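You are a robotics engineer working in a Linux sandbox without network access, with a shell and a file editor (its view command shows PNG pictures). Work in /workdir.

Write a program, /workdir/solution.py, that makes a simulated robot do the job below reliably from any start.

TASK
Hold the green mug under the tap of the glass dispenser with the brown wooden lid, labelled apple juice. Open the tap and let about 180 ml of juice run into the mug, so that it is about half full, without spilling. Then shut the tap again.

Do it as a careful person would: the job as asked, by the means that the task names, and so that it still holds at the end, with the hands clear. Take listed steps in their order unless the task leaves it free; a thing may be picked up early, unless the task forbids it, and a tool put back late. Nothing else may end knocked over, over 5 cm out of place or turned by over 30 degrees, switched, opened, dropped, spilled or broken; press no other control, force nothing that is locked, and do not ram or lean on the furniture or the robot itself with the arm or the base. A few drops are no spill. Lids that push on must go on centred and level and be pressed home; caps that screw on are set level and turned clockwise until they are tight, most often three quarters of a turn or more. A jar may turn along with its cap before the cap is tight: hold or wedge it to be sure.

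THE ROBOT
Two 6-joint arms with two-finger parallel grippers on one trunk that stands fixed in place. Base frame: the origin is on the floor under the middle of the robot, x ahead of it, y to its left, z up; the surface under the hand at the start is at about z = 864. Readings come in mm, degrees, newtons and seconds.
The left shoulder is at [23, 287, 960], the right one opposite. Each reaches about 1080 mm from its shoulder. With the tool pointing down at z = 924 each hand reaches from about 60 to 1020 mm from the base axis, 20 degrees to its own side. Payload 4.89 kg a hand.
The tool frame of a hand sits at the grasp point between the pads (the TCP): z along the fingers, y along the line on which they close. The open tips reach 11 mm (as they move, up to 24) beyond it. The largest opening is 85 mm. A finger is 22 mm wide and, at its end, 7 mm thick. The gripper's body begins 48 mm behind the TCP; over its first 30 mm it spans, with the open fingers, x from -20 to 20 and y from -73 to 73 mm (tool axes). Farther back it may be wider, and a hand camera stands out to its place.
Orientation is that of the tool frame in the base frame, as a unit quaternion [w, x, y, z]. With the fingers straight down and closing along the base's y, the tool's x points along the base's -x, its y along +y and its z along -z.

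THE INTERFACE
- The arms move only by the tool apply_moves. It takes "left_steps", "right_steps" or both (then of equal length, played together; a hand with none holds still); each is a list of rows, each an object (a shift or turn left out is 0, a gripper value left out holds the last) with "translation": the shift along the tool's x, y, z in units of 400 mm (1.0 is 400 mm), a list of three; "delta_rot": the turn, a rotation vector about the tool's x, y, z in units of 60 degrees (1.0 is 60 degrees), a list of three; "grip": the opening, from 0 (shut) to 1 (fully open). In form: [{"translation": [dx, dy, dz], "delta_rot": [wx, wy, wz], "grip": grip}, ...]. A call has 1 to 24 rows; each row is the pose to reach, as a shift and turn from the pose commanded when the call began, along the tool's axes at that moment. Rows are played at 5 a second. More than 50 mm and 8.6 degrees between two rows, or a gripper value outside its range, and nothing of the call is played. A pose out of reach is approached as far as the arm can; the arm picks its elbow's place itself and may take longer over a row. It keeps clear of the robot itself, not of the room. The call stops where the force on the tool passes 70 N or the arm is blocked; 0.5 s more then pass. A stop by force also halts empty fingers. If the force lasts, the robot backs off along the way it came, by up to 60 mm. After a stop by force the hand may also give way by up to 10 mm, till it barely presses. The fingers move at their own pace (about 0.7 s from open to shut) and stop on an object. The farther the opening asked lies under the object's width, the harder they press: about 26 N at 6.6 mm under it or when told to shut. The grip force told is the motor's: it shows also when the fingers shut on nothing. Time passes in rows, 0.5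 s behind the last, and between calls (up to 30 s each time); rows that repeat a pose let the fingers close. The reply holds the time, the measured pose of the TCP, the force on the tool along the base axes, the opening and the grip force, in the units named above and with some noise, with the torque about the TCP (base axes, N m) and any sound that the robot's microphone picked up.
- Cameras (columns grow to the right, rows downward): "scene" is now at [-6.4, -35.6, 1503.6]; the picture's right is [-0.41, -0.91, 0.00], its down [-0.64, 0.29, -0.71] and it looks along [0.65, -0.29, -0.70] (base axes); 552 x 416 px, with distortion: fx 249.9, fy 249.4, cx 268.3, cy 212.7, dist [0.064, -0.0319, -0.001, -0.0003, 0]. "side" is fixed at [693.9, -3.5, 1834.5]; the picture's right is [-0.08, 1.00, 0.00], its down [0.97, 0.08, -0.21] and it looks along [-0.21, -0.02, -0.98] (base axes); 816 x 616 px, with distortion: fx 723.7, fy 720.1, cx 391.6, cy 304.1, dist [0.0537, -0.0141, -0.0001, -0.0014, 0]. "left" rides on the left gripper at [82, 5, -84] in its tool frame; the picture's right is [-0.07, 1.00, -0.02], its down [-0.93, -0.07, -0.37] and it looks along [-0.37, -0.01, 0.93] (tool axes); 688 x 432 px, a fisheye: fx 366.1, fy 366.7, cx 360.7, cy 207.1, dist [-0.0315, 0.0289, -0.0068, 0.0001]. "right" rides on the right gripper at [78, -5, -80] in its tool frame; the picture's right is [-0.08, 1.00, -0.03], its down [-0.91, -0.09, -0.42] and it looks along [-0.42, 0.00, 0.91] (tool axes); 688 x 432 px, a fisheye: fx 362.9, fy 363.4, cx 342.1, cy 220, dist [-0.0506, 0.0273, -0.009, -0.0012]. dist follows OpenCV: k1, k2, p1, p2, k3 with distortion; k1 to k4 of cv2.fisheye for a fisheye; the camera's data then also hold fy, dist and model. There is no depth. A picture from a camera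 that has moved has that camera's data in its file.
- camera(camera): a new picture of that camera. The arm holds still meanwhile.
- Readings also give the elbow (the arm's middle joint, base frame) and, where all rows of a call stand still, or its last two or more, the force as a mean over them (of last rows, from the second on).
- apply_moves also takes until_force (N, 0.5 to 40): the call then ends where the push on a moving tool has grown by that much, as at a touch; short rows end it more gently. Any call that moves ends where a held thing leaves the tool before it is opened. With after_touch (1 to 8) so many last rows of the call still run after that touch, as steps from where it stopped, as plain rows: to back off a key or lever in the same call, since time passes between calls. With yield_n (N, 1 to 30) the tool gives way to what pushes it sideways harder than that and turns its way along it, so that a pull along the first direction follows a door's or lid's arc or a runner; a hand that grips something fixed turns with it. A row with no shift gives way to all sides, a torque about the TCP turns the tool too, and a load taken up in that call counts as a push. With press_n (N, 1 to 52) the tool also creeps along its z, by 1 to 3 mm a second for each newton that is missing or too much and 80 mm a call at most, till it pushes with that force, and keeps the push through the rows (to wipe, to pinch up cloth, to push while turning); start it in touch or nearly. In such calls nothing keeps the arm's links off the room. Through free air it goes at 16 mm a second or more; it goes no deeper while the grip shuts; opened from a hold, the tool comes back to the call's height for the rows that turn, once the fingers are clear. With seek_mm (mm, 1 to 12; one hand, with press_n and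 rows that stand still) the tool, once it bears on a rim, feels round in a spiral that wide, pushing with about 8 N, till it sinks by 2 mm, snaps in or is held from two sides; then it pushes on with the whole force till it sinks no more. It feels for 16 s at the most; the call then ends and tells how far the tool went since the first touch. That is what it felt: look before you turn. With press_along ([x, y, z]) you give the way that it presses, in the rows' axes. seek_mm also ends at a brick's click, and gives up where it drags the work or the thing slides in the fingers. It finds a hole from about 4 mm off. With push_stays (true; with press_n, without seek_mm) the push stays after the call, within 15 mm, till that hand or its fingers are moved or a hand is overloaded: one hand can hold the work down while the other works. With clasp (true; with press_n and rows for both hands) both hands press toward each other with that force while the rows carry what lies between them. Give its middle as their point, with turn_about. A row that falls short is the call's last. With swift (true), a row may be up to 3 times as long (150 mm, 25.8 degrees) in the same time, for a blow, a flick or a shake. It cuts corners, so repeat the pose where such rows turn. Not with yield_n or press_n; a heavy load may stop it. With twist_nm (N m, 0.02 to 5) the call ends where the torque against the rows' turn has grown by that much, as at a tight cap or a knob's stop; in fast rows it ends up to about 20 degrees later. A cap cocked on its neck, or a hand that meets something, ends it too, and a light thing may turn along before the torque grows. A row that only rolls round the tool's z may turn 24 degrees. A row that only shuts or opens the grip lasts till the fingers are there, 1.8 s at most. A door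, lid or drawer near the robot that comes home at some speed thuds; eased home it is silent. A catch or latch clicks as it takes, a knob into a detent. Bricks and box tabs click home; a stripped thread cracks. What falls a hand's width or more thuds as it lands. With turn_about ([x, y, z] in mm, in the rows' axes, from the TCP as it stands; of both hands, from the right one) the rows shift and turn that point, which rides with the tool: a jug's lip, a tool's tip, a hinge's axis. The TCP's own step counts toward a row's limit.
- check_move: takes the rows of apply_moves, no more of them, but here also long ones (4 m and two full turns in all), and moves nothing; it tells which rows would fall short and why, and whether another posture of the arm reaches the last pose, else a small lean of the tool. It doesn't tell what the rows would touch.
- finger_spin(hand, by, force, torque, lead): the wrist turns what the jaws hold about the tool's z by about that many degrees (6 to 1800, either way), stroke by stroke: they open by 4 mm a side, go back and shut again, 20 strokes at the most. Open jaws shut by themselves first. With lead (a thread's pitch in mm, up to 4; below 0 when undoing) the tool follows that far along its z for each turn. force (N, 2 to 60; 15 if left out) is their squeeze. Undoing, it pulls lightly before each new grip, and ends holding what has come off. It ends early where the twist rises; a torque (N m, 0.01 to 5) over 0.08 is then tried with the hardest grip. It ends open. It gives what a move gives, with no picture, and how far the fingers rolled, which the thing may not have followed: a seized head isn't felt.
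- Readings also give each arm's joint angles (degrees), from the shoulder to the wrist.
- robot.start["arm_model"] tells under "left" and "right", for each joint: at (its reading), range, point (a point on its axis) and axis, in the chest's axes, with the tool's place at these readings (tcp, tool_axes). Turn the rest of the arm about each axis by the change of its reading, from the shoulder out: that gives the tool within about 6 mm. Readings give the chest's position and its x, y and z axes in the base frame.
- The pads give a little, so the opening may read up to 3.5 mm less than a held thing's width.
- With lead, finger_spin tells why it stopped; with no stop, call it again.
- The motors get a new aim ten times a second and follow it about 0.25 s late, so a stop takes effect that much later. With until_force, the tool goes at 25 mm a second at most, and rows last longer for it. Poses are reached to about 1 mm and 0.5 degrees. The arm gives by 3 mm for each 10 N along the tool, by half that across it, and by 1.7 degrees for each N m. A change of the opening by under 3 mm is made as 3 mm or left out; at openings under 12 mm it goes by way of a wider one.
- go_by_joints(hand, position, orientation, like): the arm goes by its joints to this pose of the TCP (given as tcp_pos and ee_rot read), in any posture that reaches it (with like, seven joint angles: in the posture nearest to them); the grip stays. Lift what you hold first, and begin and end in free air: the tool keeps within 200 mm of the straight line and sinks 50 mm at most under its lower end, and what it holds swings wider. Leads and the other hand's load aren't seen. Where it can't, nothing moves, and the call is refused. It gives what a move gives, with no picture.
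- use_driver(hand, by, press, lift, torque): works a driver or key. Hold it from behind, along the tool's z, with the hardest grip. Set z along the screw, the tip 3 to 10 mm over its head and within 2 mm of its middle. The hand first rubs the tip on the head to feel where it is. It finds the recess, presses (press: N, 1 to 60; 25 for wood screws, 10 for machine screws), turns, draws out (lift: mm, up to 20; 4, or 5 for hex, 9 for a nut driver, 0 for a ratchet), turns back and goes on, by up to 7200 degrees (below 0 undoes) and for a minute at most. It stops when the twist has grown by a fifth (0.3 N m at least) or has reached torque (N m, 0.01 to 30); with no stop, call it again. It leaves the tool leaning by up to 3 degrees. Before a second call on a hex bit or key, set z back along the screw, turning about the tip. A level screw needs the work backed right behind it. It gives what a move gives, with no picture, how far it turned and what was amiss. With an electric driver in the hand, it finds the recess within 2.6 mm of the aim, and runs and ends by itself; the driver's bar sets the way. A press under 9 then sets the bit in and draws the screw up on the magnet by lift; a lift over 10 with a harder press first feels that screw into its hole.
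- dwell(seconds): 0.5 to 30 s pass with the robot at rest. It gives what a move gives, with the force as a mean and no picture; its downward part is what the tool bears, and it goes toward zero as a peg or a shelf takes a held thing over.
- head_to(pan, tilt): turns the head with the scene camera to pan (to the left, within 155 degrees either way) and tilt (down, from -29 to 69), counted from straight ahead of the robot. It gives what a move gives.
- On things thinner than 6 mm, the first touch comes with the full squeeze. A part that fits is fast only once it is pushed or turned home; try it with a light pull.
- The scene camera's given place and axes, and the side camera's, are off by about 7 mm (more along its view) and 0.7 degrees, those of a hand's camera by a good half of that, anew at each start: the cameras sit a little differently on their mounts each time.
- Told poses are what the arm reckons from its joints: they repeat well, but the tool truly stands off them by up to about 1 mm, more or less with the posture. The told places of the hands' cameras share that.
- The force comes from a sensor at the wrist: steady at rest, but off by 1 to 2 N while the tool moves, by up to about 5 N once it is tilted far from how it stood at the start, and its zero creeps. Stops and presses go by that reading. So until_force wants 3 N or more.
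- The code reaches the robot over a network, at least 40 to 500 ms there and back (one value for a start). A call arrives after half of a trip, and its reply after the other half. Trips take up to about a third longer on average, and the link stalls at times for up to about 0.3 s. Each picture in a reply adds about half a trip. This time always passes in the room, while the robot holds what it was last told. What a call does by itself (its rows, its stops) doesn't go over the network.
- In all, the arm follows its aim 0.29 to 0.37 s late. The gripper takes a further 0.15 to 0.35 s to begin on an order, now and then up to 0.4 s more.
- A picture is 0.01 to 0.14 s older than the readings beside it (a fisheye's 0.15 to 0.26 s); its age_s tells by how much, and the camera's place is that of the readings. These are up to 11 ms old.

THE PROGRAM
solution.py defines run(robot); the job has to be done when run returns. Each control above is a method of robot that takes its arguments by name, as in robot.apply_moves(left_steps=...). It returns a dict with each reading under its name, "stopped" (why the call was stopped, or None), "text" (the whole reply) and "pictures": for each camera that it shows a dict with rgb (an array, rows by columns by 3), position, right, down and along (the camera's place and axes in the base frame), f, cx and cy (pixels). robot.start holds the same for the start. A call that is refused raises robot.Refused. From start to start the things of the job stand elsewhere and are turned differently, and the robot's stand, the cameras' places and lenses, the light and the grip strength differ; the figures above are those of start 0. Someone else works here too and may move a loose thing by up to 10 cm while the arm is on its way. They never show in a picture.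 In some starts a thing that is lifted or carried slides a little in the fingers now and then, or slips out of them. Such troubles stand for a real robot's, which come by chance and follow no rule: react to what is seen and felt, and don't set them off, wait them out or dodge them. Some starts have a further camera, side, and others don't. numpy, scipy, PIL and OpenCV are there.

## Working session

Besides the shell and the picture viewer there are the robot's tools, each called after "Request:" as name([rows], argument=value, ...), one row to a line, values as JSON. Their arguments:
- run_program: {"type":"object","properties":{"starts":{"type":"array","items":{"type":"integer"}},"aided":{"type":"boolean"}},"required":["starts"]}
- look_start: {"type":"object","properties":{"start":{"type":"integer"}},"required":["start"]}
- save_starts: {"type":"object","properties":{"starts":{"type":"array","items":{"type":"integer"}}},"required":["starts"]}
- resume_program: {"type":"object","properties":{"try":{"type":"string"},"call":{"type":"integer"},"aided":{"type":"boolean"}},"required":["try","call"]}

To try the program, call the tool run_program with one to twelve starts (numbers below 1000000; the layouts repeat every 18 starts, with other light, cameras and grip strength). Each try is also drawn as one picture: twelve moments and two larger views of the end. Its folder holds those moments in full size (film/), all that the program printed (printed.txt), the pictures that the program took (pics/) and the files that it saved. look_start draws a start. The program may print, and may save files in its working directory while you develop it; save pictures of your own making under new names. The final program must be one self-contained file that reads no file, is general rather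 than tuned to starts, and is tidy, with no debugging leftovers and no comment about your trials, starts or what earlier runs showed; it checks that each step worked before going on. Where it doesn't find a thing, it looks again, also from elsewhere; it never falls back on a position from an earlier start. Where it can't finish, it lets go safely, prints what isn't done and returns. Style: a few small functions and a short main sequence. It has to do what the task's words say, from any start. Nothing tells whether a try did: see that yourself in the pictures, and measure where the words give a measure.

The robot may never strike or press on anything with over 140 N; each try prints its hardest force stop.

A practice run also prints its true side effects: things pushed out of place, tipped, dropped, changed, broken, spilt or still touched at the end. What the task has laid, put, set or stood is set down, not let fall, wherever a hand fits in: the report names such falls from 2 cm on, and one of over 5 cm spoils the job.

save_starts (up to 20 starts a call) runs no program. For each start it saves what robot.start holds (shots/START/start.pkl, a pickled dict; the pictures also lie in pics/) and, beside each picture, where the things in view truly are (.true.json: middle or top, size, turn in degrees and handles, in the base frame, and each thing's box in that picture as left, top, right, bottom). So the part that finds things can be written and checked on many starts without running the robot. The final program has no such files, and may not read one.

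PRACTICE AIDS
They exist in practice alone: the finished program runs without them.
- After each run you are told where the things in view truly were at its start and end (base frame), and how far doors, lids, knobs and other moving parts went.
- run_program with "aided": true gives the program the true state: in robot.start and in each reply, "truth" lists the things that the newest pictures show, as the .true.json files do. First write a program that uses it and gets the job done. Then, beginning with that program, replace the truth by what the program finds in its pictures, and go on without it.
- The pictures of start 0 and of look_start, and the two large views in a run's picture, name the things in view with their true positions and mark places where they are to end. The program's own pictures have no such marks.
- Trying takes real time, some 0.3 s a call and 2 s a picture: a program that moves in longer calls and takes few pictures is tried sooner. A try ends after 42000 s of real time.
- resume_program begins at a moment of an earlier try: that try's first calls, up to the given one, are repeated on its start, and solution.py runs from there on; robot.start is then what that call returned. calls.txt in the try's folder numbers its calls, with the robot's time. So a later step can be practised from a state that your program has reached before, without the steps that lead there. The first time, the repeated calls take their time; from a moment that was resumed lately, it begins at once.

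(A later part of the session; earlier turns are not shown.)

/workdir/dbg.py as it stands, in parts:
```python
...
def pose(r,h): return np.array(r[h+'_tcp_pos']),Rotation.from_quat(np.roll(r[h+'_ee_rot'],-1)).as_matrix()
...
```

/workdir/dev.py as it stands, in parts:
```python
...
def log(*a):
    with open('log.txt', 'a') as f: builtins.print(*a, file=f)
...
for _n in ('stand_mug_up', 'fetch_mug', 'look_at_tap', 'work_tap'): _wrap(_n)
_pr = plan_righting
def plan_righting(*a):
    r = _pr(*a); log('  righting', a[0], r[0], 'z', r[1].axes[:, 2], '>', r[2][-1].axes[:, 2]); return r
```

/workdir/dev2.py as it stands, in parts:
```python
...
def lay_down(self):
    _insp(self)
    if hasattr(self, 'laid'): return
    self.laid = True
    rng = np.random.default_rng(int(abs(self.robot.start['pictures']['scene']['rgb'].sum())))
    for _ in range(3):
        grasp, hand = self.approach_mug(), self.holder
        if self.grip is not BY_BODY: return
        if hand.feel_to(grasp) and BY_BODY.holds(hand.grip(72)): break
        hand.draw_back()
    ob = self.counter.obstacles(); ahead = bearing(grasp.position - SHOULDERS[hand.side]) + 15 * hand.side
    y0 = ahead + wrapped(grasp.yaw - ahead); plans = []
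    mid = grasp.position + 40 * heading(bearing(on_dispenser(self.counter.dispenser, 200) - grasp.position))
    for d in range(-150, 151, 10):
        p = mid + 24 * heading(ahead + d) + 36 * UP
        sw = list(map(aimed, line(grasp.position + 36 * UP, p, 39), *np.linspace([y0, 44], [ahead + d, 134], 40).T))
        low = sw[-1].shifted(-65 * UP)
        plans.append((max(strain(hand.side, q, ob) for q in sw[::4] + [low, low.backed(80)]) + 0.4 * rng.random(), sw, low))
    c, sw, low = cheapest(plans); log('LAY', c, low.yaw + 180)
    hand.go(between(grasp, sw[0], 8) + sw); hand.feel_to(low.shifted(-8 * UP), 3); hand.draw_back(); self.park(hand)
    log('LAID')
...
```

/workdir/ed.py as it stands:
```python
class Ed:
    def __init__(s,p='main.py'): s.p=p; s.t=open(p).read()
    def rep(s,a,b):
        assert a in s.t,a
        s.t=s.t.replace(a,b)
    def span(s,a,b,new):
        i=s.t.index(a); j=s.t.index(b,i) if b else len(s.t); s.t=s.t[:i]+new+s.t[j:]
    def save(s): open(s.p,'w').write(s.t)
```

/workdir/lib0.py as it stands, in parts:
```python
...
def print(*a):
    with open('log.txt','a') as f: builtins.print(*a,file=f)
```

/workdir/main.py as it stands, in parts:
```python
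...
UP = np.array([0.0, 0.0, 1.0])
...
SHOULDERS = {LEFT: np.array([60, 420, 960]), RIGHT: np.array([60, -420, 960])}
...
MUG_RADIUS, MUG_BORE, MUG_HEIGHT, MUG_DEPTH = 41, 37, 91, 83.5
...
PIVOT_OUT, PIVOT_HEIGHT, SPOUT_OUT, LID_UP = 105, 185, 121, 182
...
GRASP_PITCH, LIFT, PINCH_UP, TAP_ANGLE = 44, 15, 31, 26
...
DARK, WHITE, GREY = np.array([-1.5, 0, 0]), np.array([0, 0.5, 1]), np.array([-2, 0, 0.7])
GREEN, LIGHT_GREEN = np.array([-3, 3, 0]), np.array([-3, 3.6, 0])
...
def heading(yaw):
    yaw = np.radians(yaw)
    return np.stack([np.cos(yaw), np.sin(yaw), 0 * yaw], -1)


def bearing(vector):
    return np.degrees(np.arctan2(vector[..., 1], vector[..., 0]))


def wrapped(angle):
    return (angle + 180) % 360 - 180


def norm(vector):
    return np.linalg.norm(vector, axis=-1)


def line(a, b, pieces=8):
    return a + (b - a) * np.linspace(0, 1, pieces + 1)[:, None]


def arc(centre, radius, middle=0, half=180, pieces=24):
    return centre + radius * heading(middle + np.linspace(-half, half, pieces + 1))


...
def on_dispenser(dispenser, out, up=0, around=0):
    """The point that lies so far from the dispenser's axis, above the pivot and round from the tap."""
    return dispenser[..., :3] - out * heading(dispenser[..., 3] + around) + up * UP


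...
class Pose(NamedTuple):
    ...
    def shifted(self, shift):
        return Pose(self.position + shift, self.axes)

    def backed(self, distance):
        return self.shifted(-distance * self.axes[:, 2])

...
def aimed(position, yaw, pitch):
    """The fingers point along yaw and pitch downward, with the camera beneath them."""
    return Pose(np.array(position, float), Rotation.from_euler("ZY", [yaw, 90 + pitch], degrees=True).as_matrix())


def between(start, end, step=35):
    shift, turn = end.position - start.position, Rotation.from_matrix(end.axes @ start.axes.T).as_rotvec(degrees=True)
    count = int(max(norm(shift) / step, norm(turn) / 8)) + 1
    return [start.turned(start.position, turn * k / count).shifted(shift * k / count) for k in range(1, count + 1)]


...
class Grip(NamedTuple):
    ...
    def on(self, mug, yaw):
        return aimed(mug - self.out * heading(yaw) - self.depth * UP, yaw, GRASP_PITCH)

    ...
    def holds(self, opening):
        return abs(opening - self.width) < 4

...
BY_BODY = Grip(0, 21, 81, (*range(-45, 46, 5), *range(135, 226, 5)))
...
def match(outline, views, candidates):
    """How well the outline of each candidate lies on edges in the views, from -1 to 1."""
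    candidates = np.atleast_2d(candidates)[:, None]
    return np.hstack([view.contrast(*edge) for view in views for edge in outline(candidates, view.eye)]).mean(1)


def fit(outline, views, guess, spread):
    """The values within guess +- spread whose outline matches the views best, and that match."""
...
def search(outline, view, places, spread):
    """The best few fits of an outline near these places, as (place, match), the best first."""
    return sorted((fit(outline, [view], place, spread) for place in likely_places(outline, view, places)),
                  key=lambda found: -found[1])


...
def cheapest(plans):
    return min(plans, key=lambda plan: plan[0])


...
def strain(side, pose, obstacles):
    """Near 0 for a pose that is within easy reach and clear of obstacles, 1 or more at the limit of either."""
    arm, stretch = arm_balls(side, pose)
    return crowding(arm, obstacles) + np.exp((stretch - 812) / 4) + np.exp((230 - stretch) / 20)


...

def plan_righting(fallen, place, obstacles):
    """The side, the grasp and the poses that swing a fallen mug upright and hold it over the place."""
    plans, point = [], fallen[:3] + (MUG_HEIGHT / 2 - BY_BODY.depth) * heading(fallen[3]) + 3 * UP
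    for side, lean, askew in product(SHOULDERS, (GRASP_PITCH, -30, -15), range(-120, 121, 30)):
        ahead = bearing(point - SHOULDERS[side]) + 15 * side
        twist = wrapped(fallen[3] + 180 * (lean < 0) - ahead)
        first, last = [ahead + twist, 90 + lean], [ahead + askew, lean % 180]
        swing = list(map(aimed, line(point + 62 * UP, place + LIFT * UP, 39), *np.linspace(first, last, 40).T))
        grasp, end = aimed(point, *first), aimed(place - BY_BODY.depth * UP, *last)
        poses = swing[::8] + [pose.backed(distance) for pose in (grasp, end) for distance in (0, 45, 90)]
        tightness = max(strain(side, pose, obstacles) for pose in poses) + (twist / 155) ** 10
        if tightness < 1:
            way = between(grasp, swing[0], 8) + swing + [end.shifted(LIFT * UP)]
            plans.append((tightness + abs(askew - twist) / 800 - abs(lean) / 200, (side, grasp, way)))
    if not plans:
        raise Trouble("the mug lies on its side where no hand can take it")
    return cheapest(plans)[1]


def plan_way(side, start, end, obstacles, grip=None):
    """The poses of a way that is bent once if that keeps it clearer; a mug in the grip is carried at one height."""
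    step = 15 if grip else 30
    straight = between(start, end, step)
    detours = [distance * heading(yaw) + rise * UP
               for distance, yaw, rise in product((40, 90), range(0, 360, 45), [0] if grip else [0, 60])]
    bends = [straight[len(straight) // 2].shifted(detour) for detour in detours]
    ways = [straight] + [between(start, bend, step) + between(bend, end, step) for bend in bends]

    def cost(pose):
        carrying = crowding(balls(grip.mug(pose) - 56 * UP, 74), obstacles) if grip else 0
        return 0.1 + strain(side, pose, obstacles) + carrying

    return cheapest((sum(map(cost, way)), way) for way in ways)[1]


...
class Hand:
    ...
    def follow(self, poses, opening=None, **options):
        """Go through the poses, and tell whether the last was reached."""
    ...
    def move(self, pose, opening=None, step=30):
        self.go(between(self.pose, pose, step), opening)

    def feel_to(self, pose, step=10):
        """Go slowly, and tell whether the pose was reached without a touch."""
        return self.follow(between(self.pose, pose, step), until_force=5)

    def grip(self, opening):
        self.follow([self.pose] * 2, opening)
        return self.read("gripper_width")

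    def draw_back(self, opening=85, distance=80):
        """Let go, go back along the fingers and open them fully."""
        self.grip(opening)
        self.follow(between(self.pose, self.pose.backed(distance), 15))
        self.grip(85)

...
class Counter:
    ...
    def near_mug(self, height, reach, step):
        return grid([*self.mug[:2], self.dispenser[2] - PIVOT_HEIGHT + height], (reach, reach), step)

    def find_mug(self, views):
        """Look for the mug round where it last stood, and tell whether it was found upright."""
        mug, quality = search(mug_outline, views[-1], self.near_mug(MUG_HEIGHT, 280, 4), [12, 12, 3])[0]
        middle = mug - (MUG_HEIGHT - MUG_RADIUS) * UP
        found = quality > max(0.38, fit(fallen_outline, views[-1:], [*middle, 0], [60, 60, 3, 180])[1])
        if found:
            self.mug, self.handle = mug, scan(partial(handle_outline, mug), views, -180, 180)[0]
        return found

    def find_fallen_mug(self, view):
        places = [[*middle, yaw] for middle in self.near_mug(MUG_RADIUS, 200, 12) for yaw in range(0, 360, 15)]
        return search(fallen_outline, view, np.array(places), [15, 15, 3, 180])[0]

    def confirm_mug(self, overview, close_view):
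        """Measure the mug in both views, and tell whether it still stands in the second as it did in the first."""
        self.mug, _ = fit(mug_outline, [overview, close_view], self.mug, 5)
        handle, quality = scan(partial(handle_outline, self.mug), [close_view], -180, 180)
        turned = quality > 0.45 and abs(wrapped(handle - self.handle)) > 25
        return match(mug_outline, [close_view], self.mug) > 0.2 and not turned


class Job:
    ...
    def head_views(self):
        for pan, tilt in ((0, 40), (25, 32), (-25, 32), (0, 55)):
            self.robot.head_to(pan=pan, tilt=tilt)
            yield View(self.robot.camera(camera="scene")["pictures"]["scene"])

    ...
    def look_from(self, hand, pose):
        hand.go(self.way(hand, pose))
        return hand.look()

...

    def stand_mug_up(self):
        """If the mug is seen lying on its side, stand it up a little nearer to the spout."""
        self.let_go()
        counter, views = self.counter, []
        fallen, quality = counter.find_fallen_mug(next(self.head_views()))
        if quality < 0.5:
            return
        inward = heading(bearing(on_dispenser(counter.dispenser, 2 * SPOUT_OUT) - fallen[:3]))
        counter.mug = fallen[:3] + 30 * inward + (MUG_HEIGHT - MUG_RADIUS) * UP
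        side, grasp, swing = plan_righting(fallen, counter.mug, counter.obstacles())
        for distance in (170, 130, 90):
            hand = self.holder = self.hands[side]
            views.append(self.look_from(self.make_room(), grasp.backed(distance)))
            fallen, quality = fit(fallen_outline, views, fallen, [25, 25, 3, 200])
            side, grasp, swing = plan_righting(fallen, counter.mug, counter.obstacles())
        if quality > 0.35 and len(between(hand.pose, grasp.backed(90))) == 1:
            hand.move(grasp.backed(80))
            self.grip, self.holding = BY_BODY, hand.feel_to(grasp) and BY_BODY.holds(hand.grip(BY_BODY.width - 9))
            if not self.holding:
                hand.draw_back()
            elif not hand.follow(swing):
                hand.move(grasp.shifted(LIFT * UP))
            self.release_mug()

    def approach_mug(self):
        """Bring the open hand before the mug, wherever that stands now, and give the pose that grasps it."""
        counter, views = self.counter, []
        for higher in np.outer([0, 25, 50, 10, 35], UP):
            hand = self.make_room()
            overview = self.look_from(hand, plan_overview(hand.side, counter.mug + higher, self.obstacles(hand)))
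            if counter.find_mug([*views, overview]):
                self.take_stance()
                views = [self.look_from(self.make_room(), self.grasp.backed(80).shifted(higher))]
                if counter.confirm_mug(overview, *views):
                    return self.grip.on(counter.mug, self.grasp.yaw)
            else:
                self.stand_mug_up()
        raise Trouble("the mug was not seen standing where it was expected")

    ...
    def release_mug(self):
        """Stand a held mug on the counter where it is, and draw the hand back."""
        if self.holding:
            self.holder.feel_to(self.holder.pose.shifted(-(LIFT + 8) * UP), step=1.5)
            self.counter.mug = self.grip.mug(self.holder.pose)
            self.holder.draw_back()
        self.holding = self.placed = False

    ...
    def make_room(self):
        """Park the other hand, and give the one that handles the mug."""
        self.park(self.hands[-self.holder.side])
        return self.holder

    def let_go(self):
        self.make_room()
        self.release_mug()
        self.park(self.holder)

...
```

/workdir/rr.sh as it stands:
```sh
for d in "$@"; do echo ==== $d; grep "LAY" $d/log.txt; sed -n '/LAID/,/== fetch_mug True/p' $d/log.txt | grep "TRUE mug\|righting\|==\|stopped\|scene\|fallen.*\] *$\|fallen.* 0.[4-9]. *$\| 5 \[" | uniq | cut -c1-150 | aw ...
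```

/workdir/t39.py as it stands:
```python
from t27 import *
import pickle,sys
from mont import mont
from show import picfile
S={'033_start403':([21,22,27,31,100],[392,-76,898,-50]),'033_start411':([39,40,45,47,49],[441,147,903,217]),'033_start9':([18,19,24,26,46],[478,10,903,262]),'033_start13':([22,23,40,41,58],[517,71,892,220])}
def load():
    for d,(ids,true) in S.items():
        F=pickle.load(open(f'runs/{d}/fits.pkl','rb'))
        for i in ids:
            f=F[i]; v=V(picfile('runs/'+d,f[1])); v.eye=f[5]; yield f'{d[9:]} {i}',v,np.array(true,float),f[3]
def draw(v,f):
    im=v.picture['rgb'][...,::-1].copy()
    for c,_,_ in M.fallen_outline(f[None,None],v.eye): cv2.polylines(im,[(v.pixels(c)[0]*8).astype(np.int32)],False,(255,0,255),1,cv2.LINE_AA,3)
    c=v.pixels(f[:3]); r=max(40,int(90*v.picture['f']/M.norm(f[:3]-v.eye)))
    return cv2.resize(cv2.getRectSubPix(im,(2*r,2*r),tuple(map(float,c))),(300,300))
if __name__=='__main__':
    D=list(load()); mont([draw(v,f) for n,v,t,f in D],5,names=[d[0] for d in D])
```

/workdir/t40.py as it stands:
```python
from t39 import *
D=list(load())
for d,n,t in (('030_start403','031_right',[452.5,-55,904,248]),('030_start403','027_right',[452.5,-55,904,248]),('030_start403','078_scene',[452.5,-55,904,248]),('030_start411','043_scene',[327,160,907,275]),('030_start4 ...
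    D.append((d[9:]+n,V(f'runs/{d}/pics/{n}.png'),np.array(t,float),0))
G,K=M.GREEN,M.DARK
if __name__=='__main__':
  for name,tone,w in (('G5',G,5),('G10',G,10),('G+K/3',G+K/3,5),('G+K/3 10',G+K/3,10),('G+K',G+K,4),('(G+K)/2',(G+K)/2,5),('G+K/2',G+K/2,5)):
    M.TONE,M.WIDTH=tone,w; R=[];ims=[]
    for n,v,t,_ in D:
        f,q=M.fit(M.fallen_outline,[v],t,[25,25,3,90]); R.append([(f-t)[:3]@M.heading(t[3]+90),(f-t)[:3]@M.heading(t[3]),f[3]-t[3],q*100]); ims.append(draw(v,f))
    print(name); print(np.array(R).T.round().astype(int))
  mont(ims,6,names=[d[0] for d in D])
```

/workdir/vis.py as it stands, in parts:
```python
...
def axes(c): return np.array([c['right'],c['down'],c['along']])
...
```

View /workdir/pics/m.png

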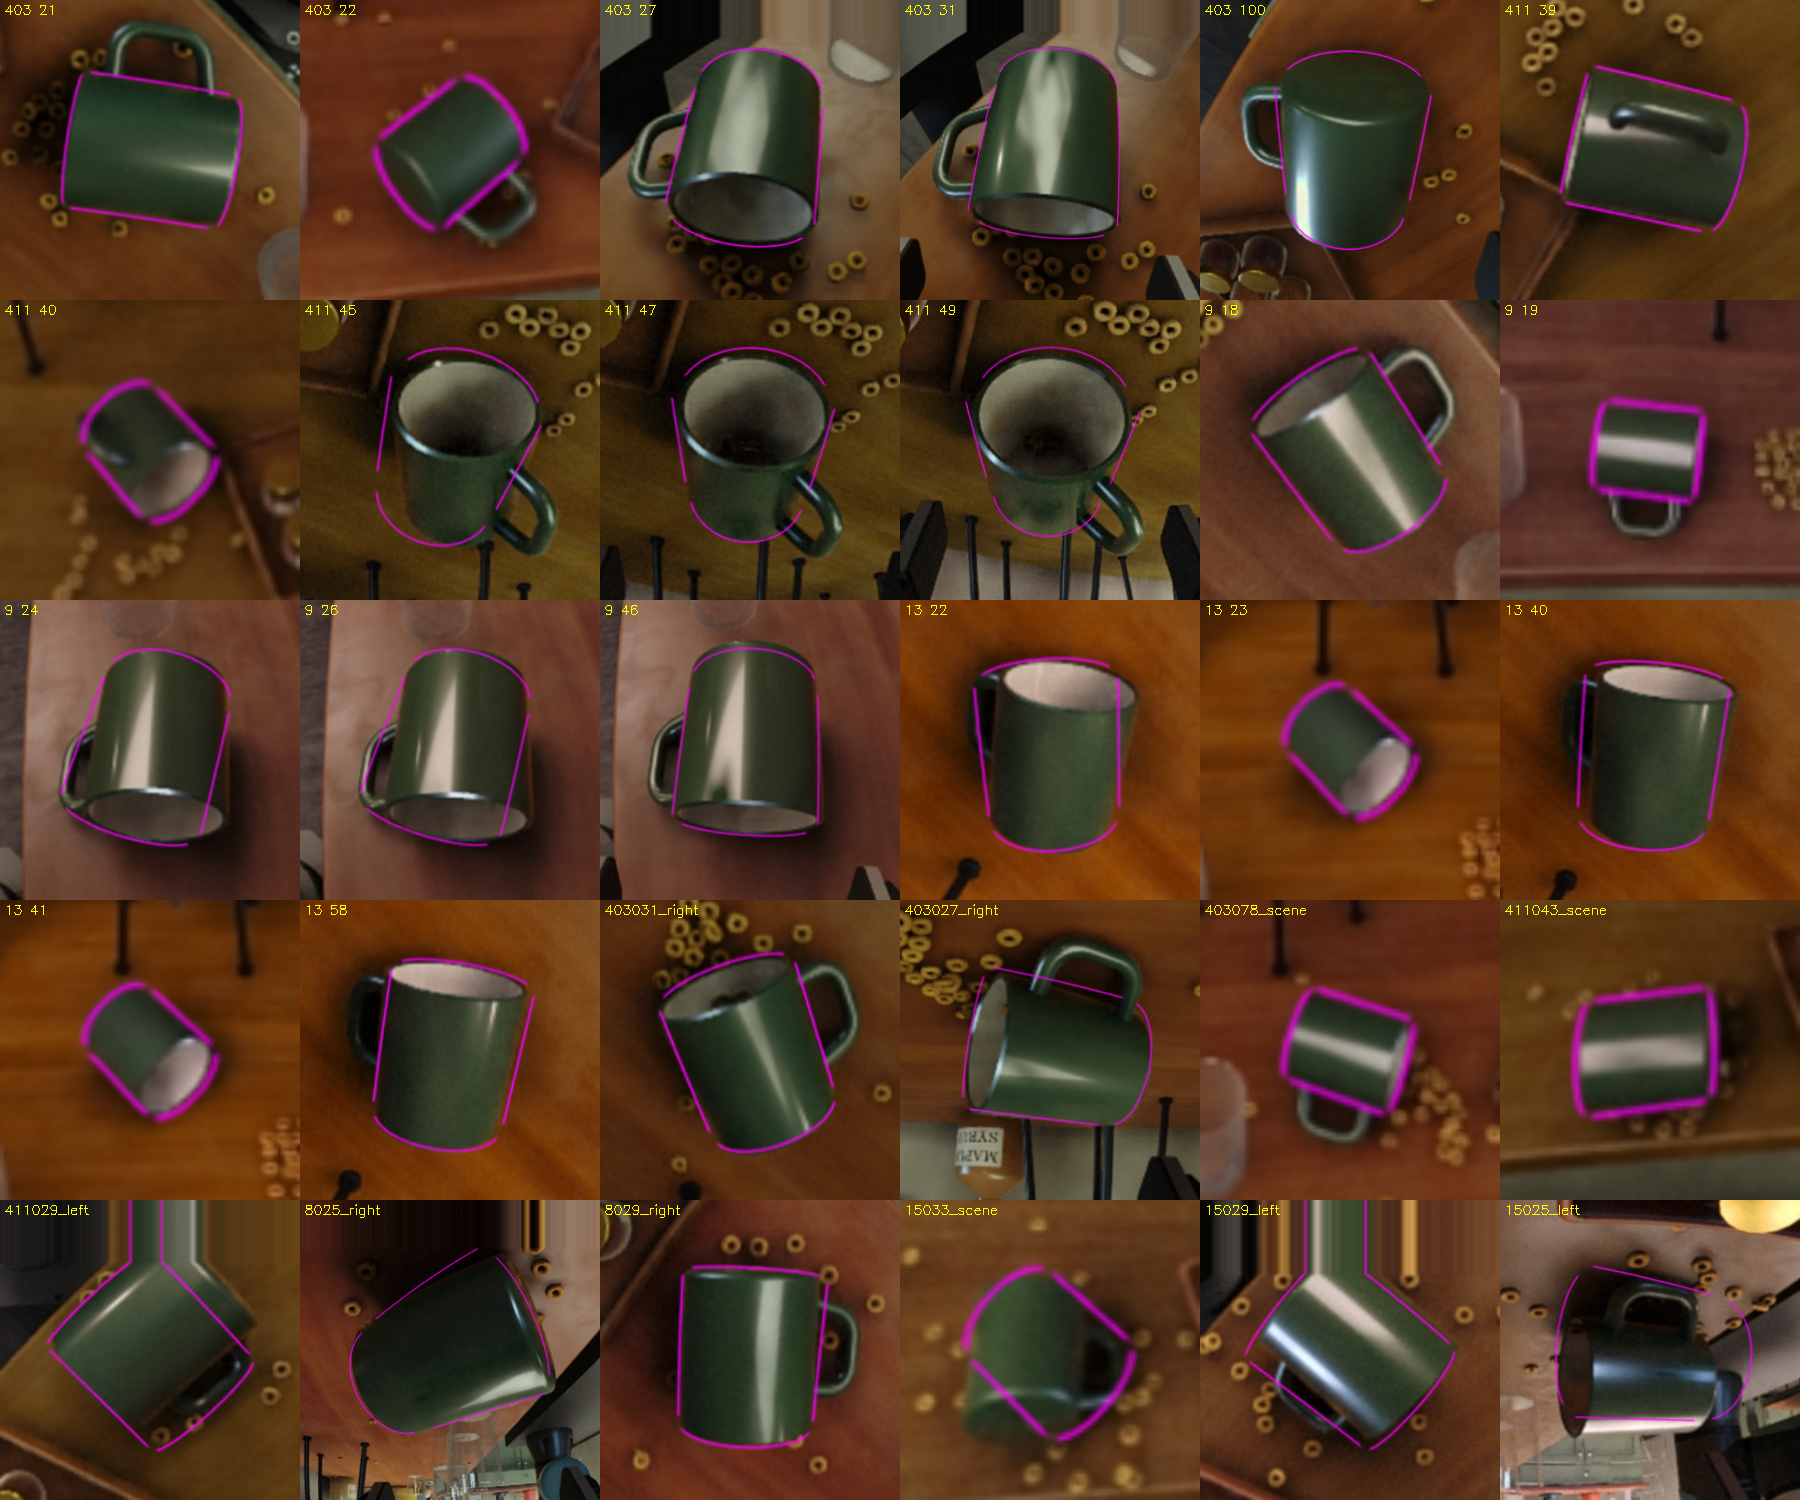

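```bash
cd /workdir && python3 - <<'E'
from ed import Ed
e=Ed()
e.rep('''    return [(edge, TONE, WIDTH) for edge in edges]
''','''    return [(edge, GREEN, 5) for edge in edges]


def mouth_outline(fallen, _):
    mouth, left = heading(fallen[..., 3]), heading(fallen[..., 3] + 90)
    bore = arc(MUG_HEIGHT / 2 * UP, MUG_BORE + 1) @ np.hstack([left, np.cross(mouth, left), mouth])
    return [(fallen[..., :3] + bore, WHITE, 4)]
''')
e.save()
E
cat > t41.py <<'E'
from t40 import *
for n,v,t,_ in D:
    f,q=M.fit(M.fallen_outline,[v],t,[25,25,3,20]); 
    vis=(v.eye-f[:3])@M.heading(f[3]); g=f+[0,0,0,180*(vis<0)]; out=[]
    for tone,w in ((M.WHITE,4),(M.WHITE,8),(np.array([0,0,1.5]),4),(np.array([0,-1,2.5]),4),(np.array([0,-1,2.5]),8)):
        o=lambda a,e:[(M.mouth_outline(a,e)[0][0],tone,w)]
        m,mq=M.fit(o,[v],g,[6,6,3,1]); out.append(f'{mq:.2f} {(m-f)[:3]@M.heading(t[3]+90):3.0f}')
    print(f'{n:14s}','mouth ' if vis>0 else 'bottom',f'{np.degrees(np.arcsin((abs(vis)-45)/M.norm(v.eye-f[:3]))):3.0f}',' | '.join(out))
E
python3 t41.py | sort -k1.16
```

```text
411029_left    bottom   3 0.16   0 | 0.12  -1 | 0.18   1 | 0.22   3 | 0.17   2
8029_right     bottom   4 0.42  -2 | 0.32  -2 | 0.44  -1 | 0.47  -2 | 0.35  -2
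15029_left     bottom  -6 0.20  -2 | 0.15  -2 | 0.21  -2 | 0.23  -2 | 0.17  -1
8025_right     bottom  12 0.26   0 | 0.22   2 | 0.28   0 | 0.31   0 | 0.27   2
403 22         bottom  22 0.17   1 | 0.22   0 | 0.19   1 | 0.22   1 | 0.29   0
403 100        bottom  27 0.19  -5 | 0.20  -4 | 0.20  -5 | 0.23  -4 | 0.23  -4
15033_scene    bottom  28 0.25  -5 | 0.30   5 | 0.28  -5 | 0.34  -5 | 0.39   5
411 39         mouth    2 0.45   4 | 0.31   2 | 0.47  -4 | 0.51  -4 | 0.36   0
9 19           mouth    3 0.27   6 | 0.19   4 | 0.27   5 | 0.28   5 | 0.18   5
403078_scene   mouth    5 0.57   5 | 0.46   5 | 0.60   5 | 0.66   3 | 0.55   4
411043_scene   mouth    7 0.33  -1 | 0.31  -1 | 0.38  -0 | 0.46  -1 | 0.45  -1
9 46           mouth    9 0.50   6 | 0.43   2 | 0.50   6 | 0.50   6 | 0.45   2
403 21         mouth   -5 0.46   1 | 0.31   1 | 0.46   1 | 0.45   1 | 0.30   1
403 31         mouth   12 0.62   3 | 0.62   3 | 0.64   2 | 0.67   2 | 0.68   3
13 58          mouth   12 0.84   1 | 0.84   1 | 0.87   1 | 0.90   1 | 0.90   1
13 40          mouth   12 0.87   1 | 0.87   1 | 0.89   1 | 0.92   1 | 0.92   1
403027_right   mouth   13 0.53  -2 | 0.54   2 | 0.55  -2 | 0.58  -2 | 0.60  -2
9 18           mouth   14 0.54   1 | 0.52   1 | 0.55   1 | 0.58   1 | 0.58   1
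403031_right   mouth   14 0.57   5 | 0.61   2 | 0.59   1 | 0.62   1 | 0.67   2
9 26           mouth   15 0.49   5 | 0.48   4 | 0.49   5 | 0.49   5 | 0.50   4
9 24           mouth   17 0.45   4 | 0.46   5 | 0.46   4 | 0.46   4 | 0.47   5
13 22          mouth   17 0.84   1 | 0.85   1 | 0.87   1 | 0.90   1 | 0.91   0
15025_left     mouth   21 0.20  -0 | 0.24   1 | 0.21  -0 | 0.22   6 | 0.26   1
403 27         mouth   23 0.42   2 | 0.38   3 | 0.44   2 | 0.46   2 | 0.43   3
13 23          mouth   29 0.82  -1 | 0.84   0 | 0.85  -0 | 0.88  -1 | 0.89  -0
13 41          mouth   30 0.82  -1 | 0.84  -1 | 0.84  -1 | 0.88  -1 | 0.89  -1
411 40         mouth   31 0.74  -1 | 0.74  -1 | 0.76  -2 | 0.81  -2 | 0.82  -1
411 45         mouth   37 0.62   1 | 0.60   1 | 0.64   1 | 0.68   1 | 0.67   1
411 47         mouth   39 0.60   1 | 0.58   1 | 0.62   1 | 0.66   1 | 0.65   1
411 49         mouth   40 0.61   1 | 0.56   2 | 0.64   1 | 0.68   1 | 0.66   1
```

```bash
cd /workdir && python3 - <<'E'
from ed import Ed
e=Ed()
e.span('def plan_righting','def plan_way','''def plan_righting(side, fallen, place, obstacles):
    """The cost, grasp and poses that swing a fallen mug upright over the place; it is too tight from a cost of 1 on."""
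    plans, point = [], fallen[:3] + (MUG_HEIGHT / 2 - BY_BODY.depth) * heading(fallen[3]) + 3 * UP
    ahead = bearing(point - SHOULDERS[side]) + 15 * side
    for lean, askew in product((GRASP_PITCH, -30, -15), range(-120, 121, 30)):
        twist = wrapped(fallen[3] + 180 * (lean < 0) - ahead)
        first, last = [ahead + twist, 90 + lean], [ahead + askew, lean % 180]
        swing = list(map(aimed, line(point + 62 * UP, place + LIFT * UP, 39), *np.linspace(first, last, 40).T))
        grasp, end = aimed(point, *first), aimed(place - BY_BODY.depth * UP, *last)
        poses = swing[::8] + [pose.backed(distance) for pose in (grasp, end) for distance in (0, 45, 90)]
        awkwardness = (twist / 155) ** 10 + abs(askew - twist) / 1000 + 2 / abs(lean)
        plans.append((max(strain(side, pose, obstacles) for pose in poses) + awkwardness, grasp,
                      between(grasp, swing[0], 8) + swing + [end.shifted(LIFT * UP)]))
    return cheapest(plans)


''')
e.rep('[*middle, 0], [60, 60, 3, 180])','[*middle, 0], [60, 60, 3, 100])')
e.span('    def find_fallen_mug','    def confirm_mug','''    def fallen_mugs(self, view):
        """The two ways round in which a fallen mug in this view may lie, the likelier first; none if there is none."""
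        places = [[*middle, yaw] for middle in self.near_mug(MUG_RADIUS, 240, 10) for yaw in range(0, 180, 15)]
        fallen, quality = search(fallen_outline, view, np.array(places), [15, 15, 3, 15])[0]
        ways = [fallen, fallen + [0, 0, 0, 180]] if quality > 0.55 else []
        return sorted(ways, key=lambda way: -match(mouth_outline, [view], way))

''')
e.span('    def stand_mug_up','    def approach_mug','''    def swing_upright(self, grasp, swing):
        hand, self.grip = self.holder, BY_BODY
        hand.move(grasp.backed(80))
        self.holding = hand.feel_to(grasp) and BY_BODY.holds(hand.grip(BY_BODY.width - 9))
        if not self.holding:
            hand.draw_back()
        elif not hand.follow(swing):
            hand.move(grasp.shifted(LIFT * UP))
        self.release_mug()

    def stand_mug_up(self):
        """If the mug is seen lying on its side, take it at its mouth and stand it up."""
        self.let_go()
        counter, obstacles = self.counter, self.counter.obstacles()
        for fallen in counter.fallen_mugs(next(self.head_views())):
            inward = heading(bearing(on_dispenser(counter.dispenser, 2 * SPOUT_OUT) - fallen[:3]))
            counter.mug = fallen[:3] + 30 * inward + (MUG_HEIGHT - MUG_RADIUS) * UP
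            cost, grasp, _, side = cheapest((*plan_righting(side, fallen, counter.mug, obstacles), side)
                                            for side in SHOULDERS)
            if cost < 1:
                self.holder = self.hands[side]
                view = self.look_from(self.make_room(), grasp.backed(130))
                fallen, _ = fit(fallen_outline, [view], fallen, [25, 25, 3, 8])
                fallen, quality = fit(mouth_outline, [view], fallen, [6, 6, 2, 1])
                if quality > 0.35:
                    return self.swing_upright(*plan_righting(side, fallen, counter.mug, obstacles)[1:])

''')
e.save()
d=Ed('dev.py')
d.span('_pr = plan_righting',None,'''_pr = plan_righting
def plan_righting(*a):
    r = _pr(*a); log('  righting', a[0], a[1], round(r[0], 2), 'z', r[1].axes[:, 2], '>', r[2][-1].axes[:, 2]); return r
''')
d.save()
E
sed -i 's/scene\\|fallen/mouth\\|fallen/' rr.sh; sed -i "s/rng.random(), sw/rng.random() * 2, sw/; s/.sum())))/.sum())) + 1)/" dev2.py; awk 'length>120' main.py; cat main.py dev.py dev2.py > solution.py
```

```text
(no output)
```

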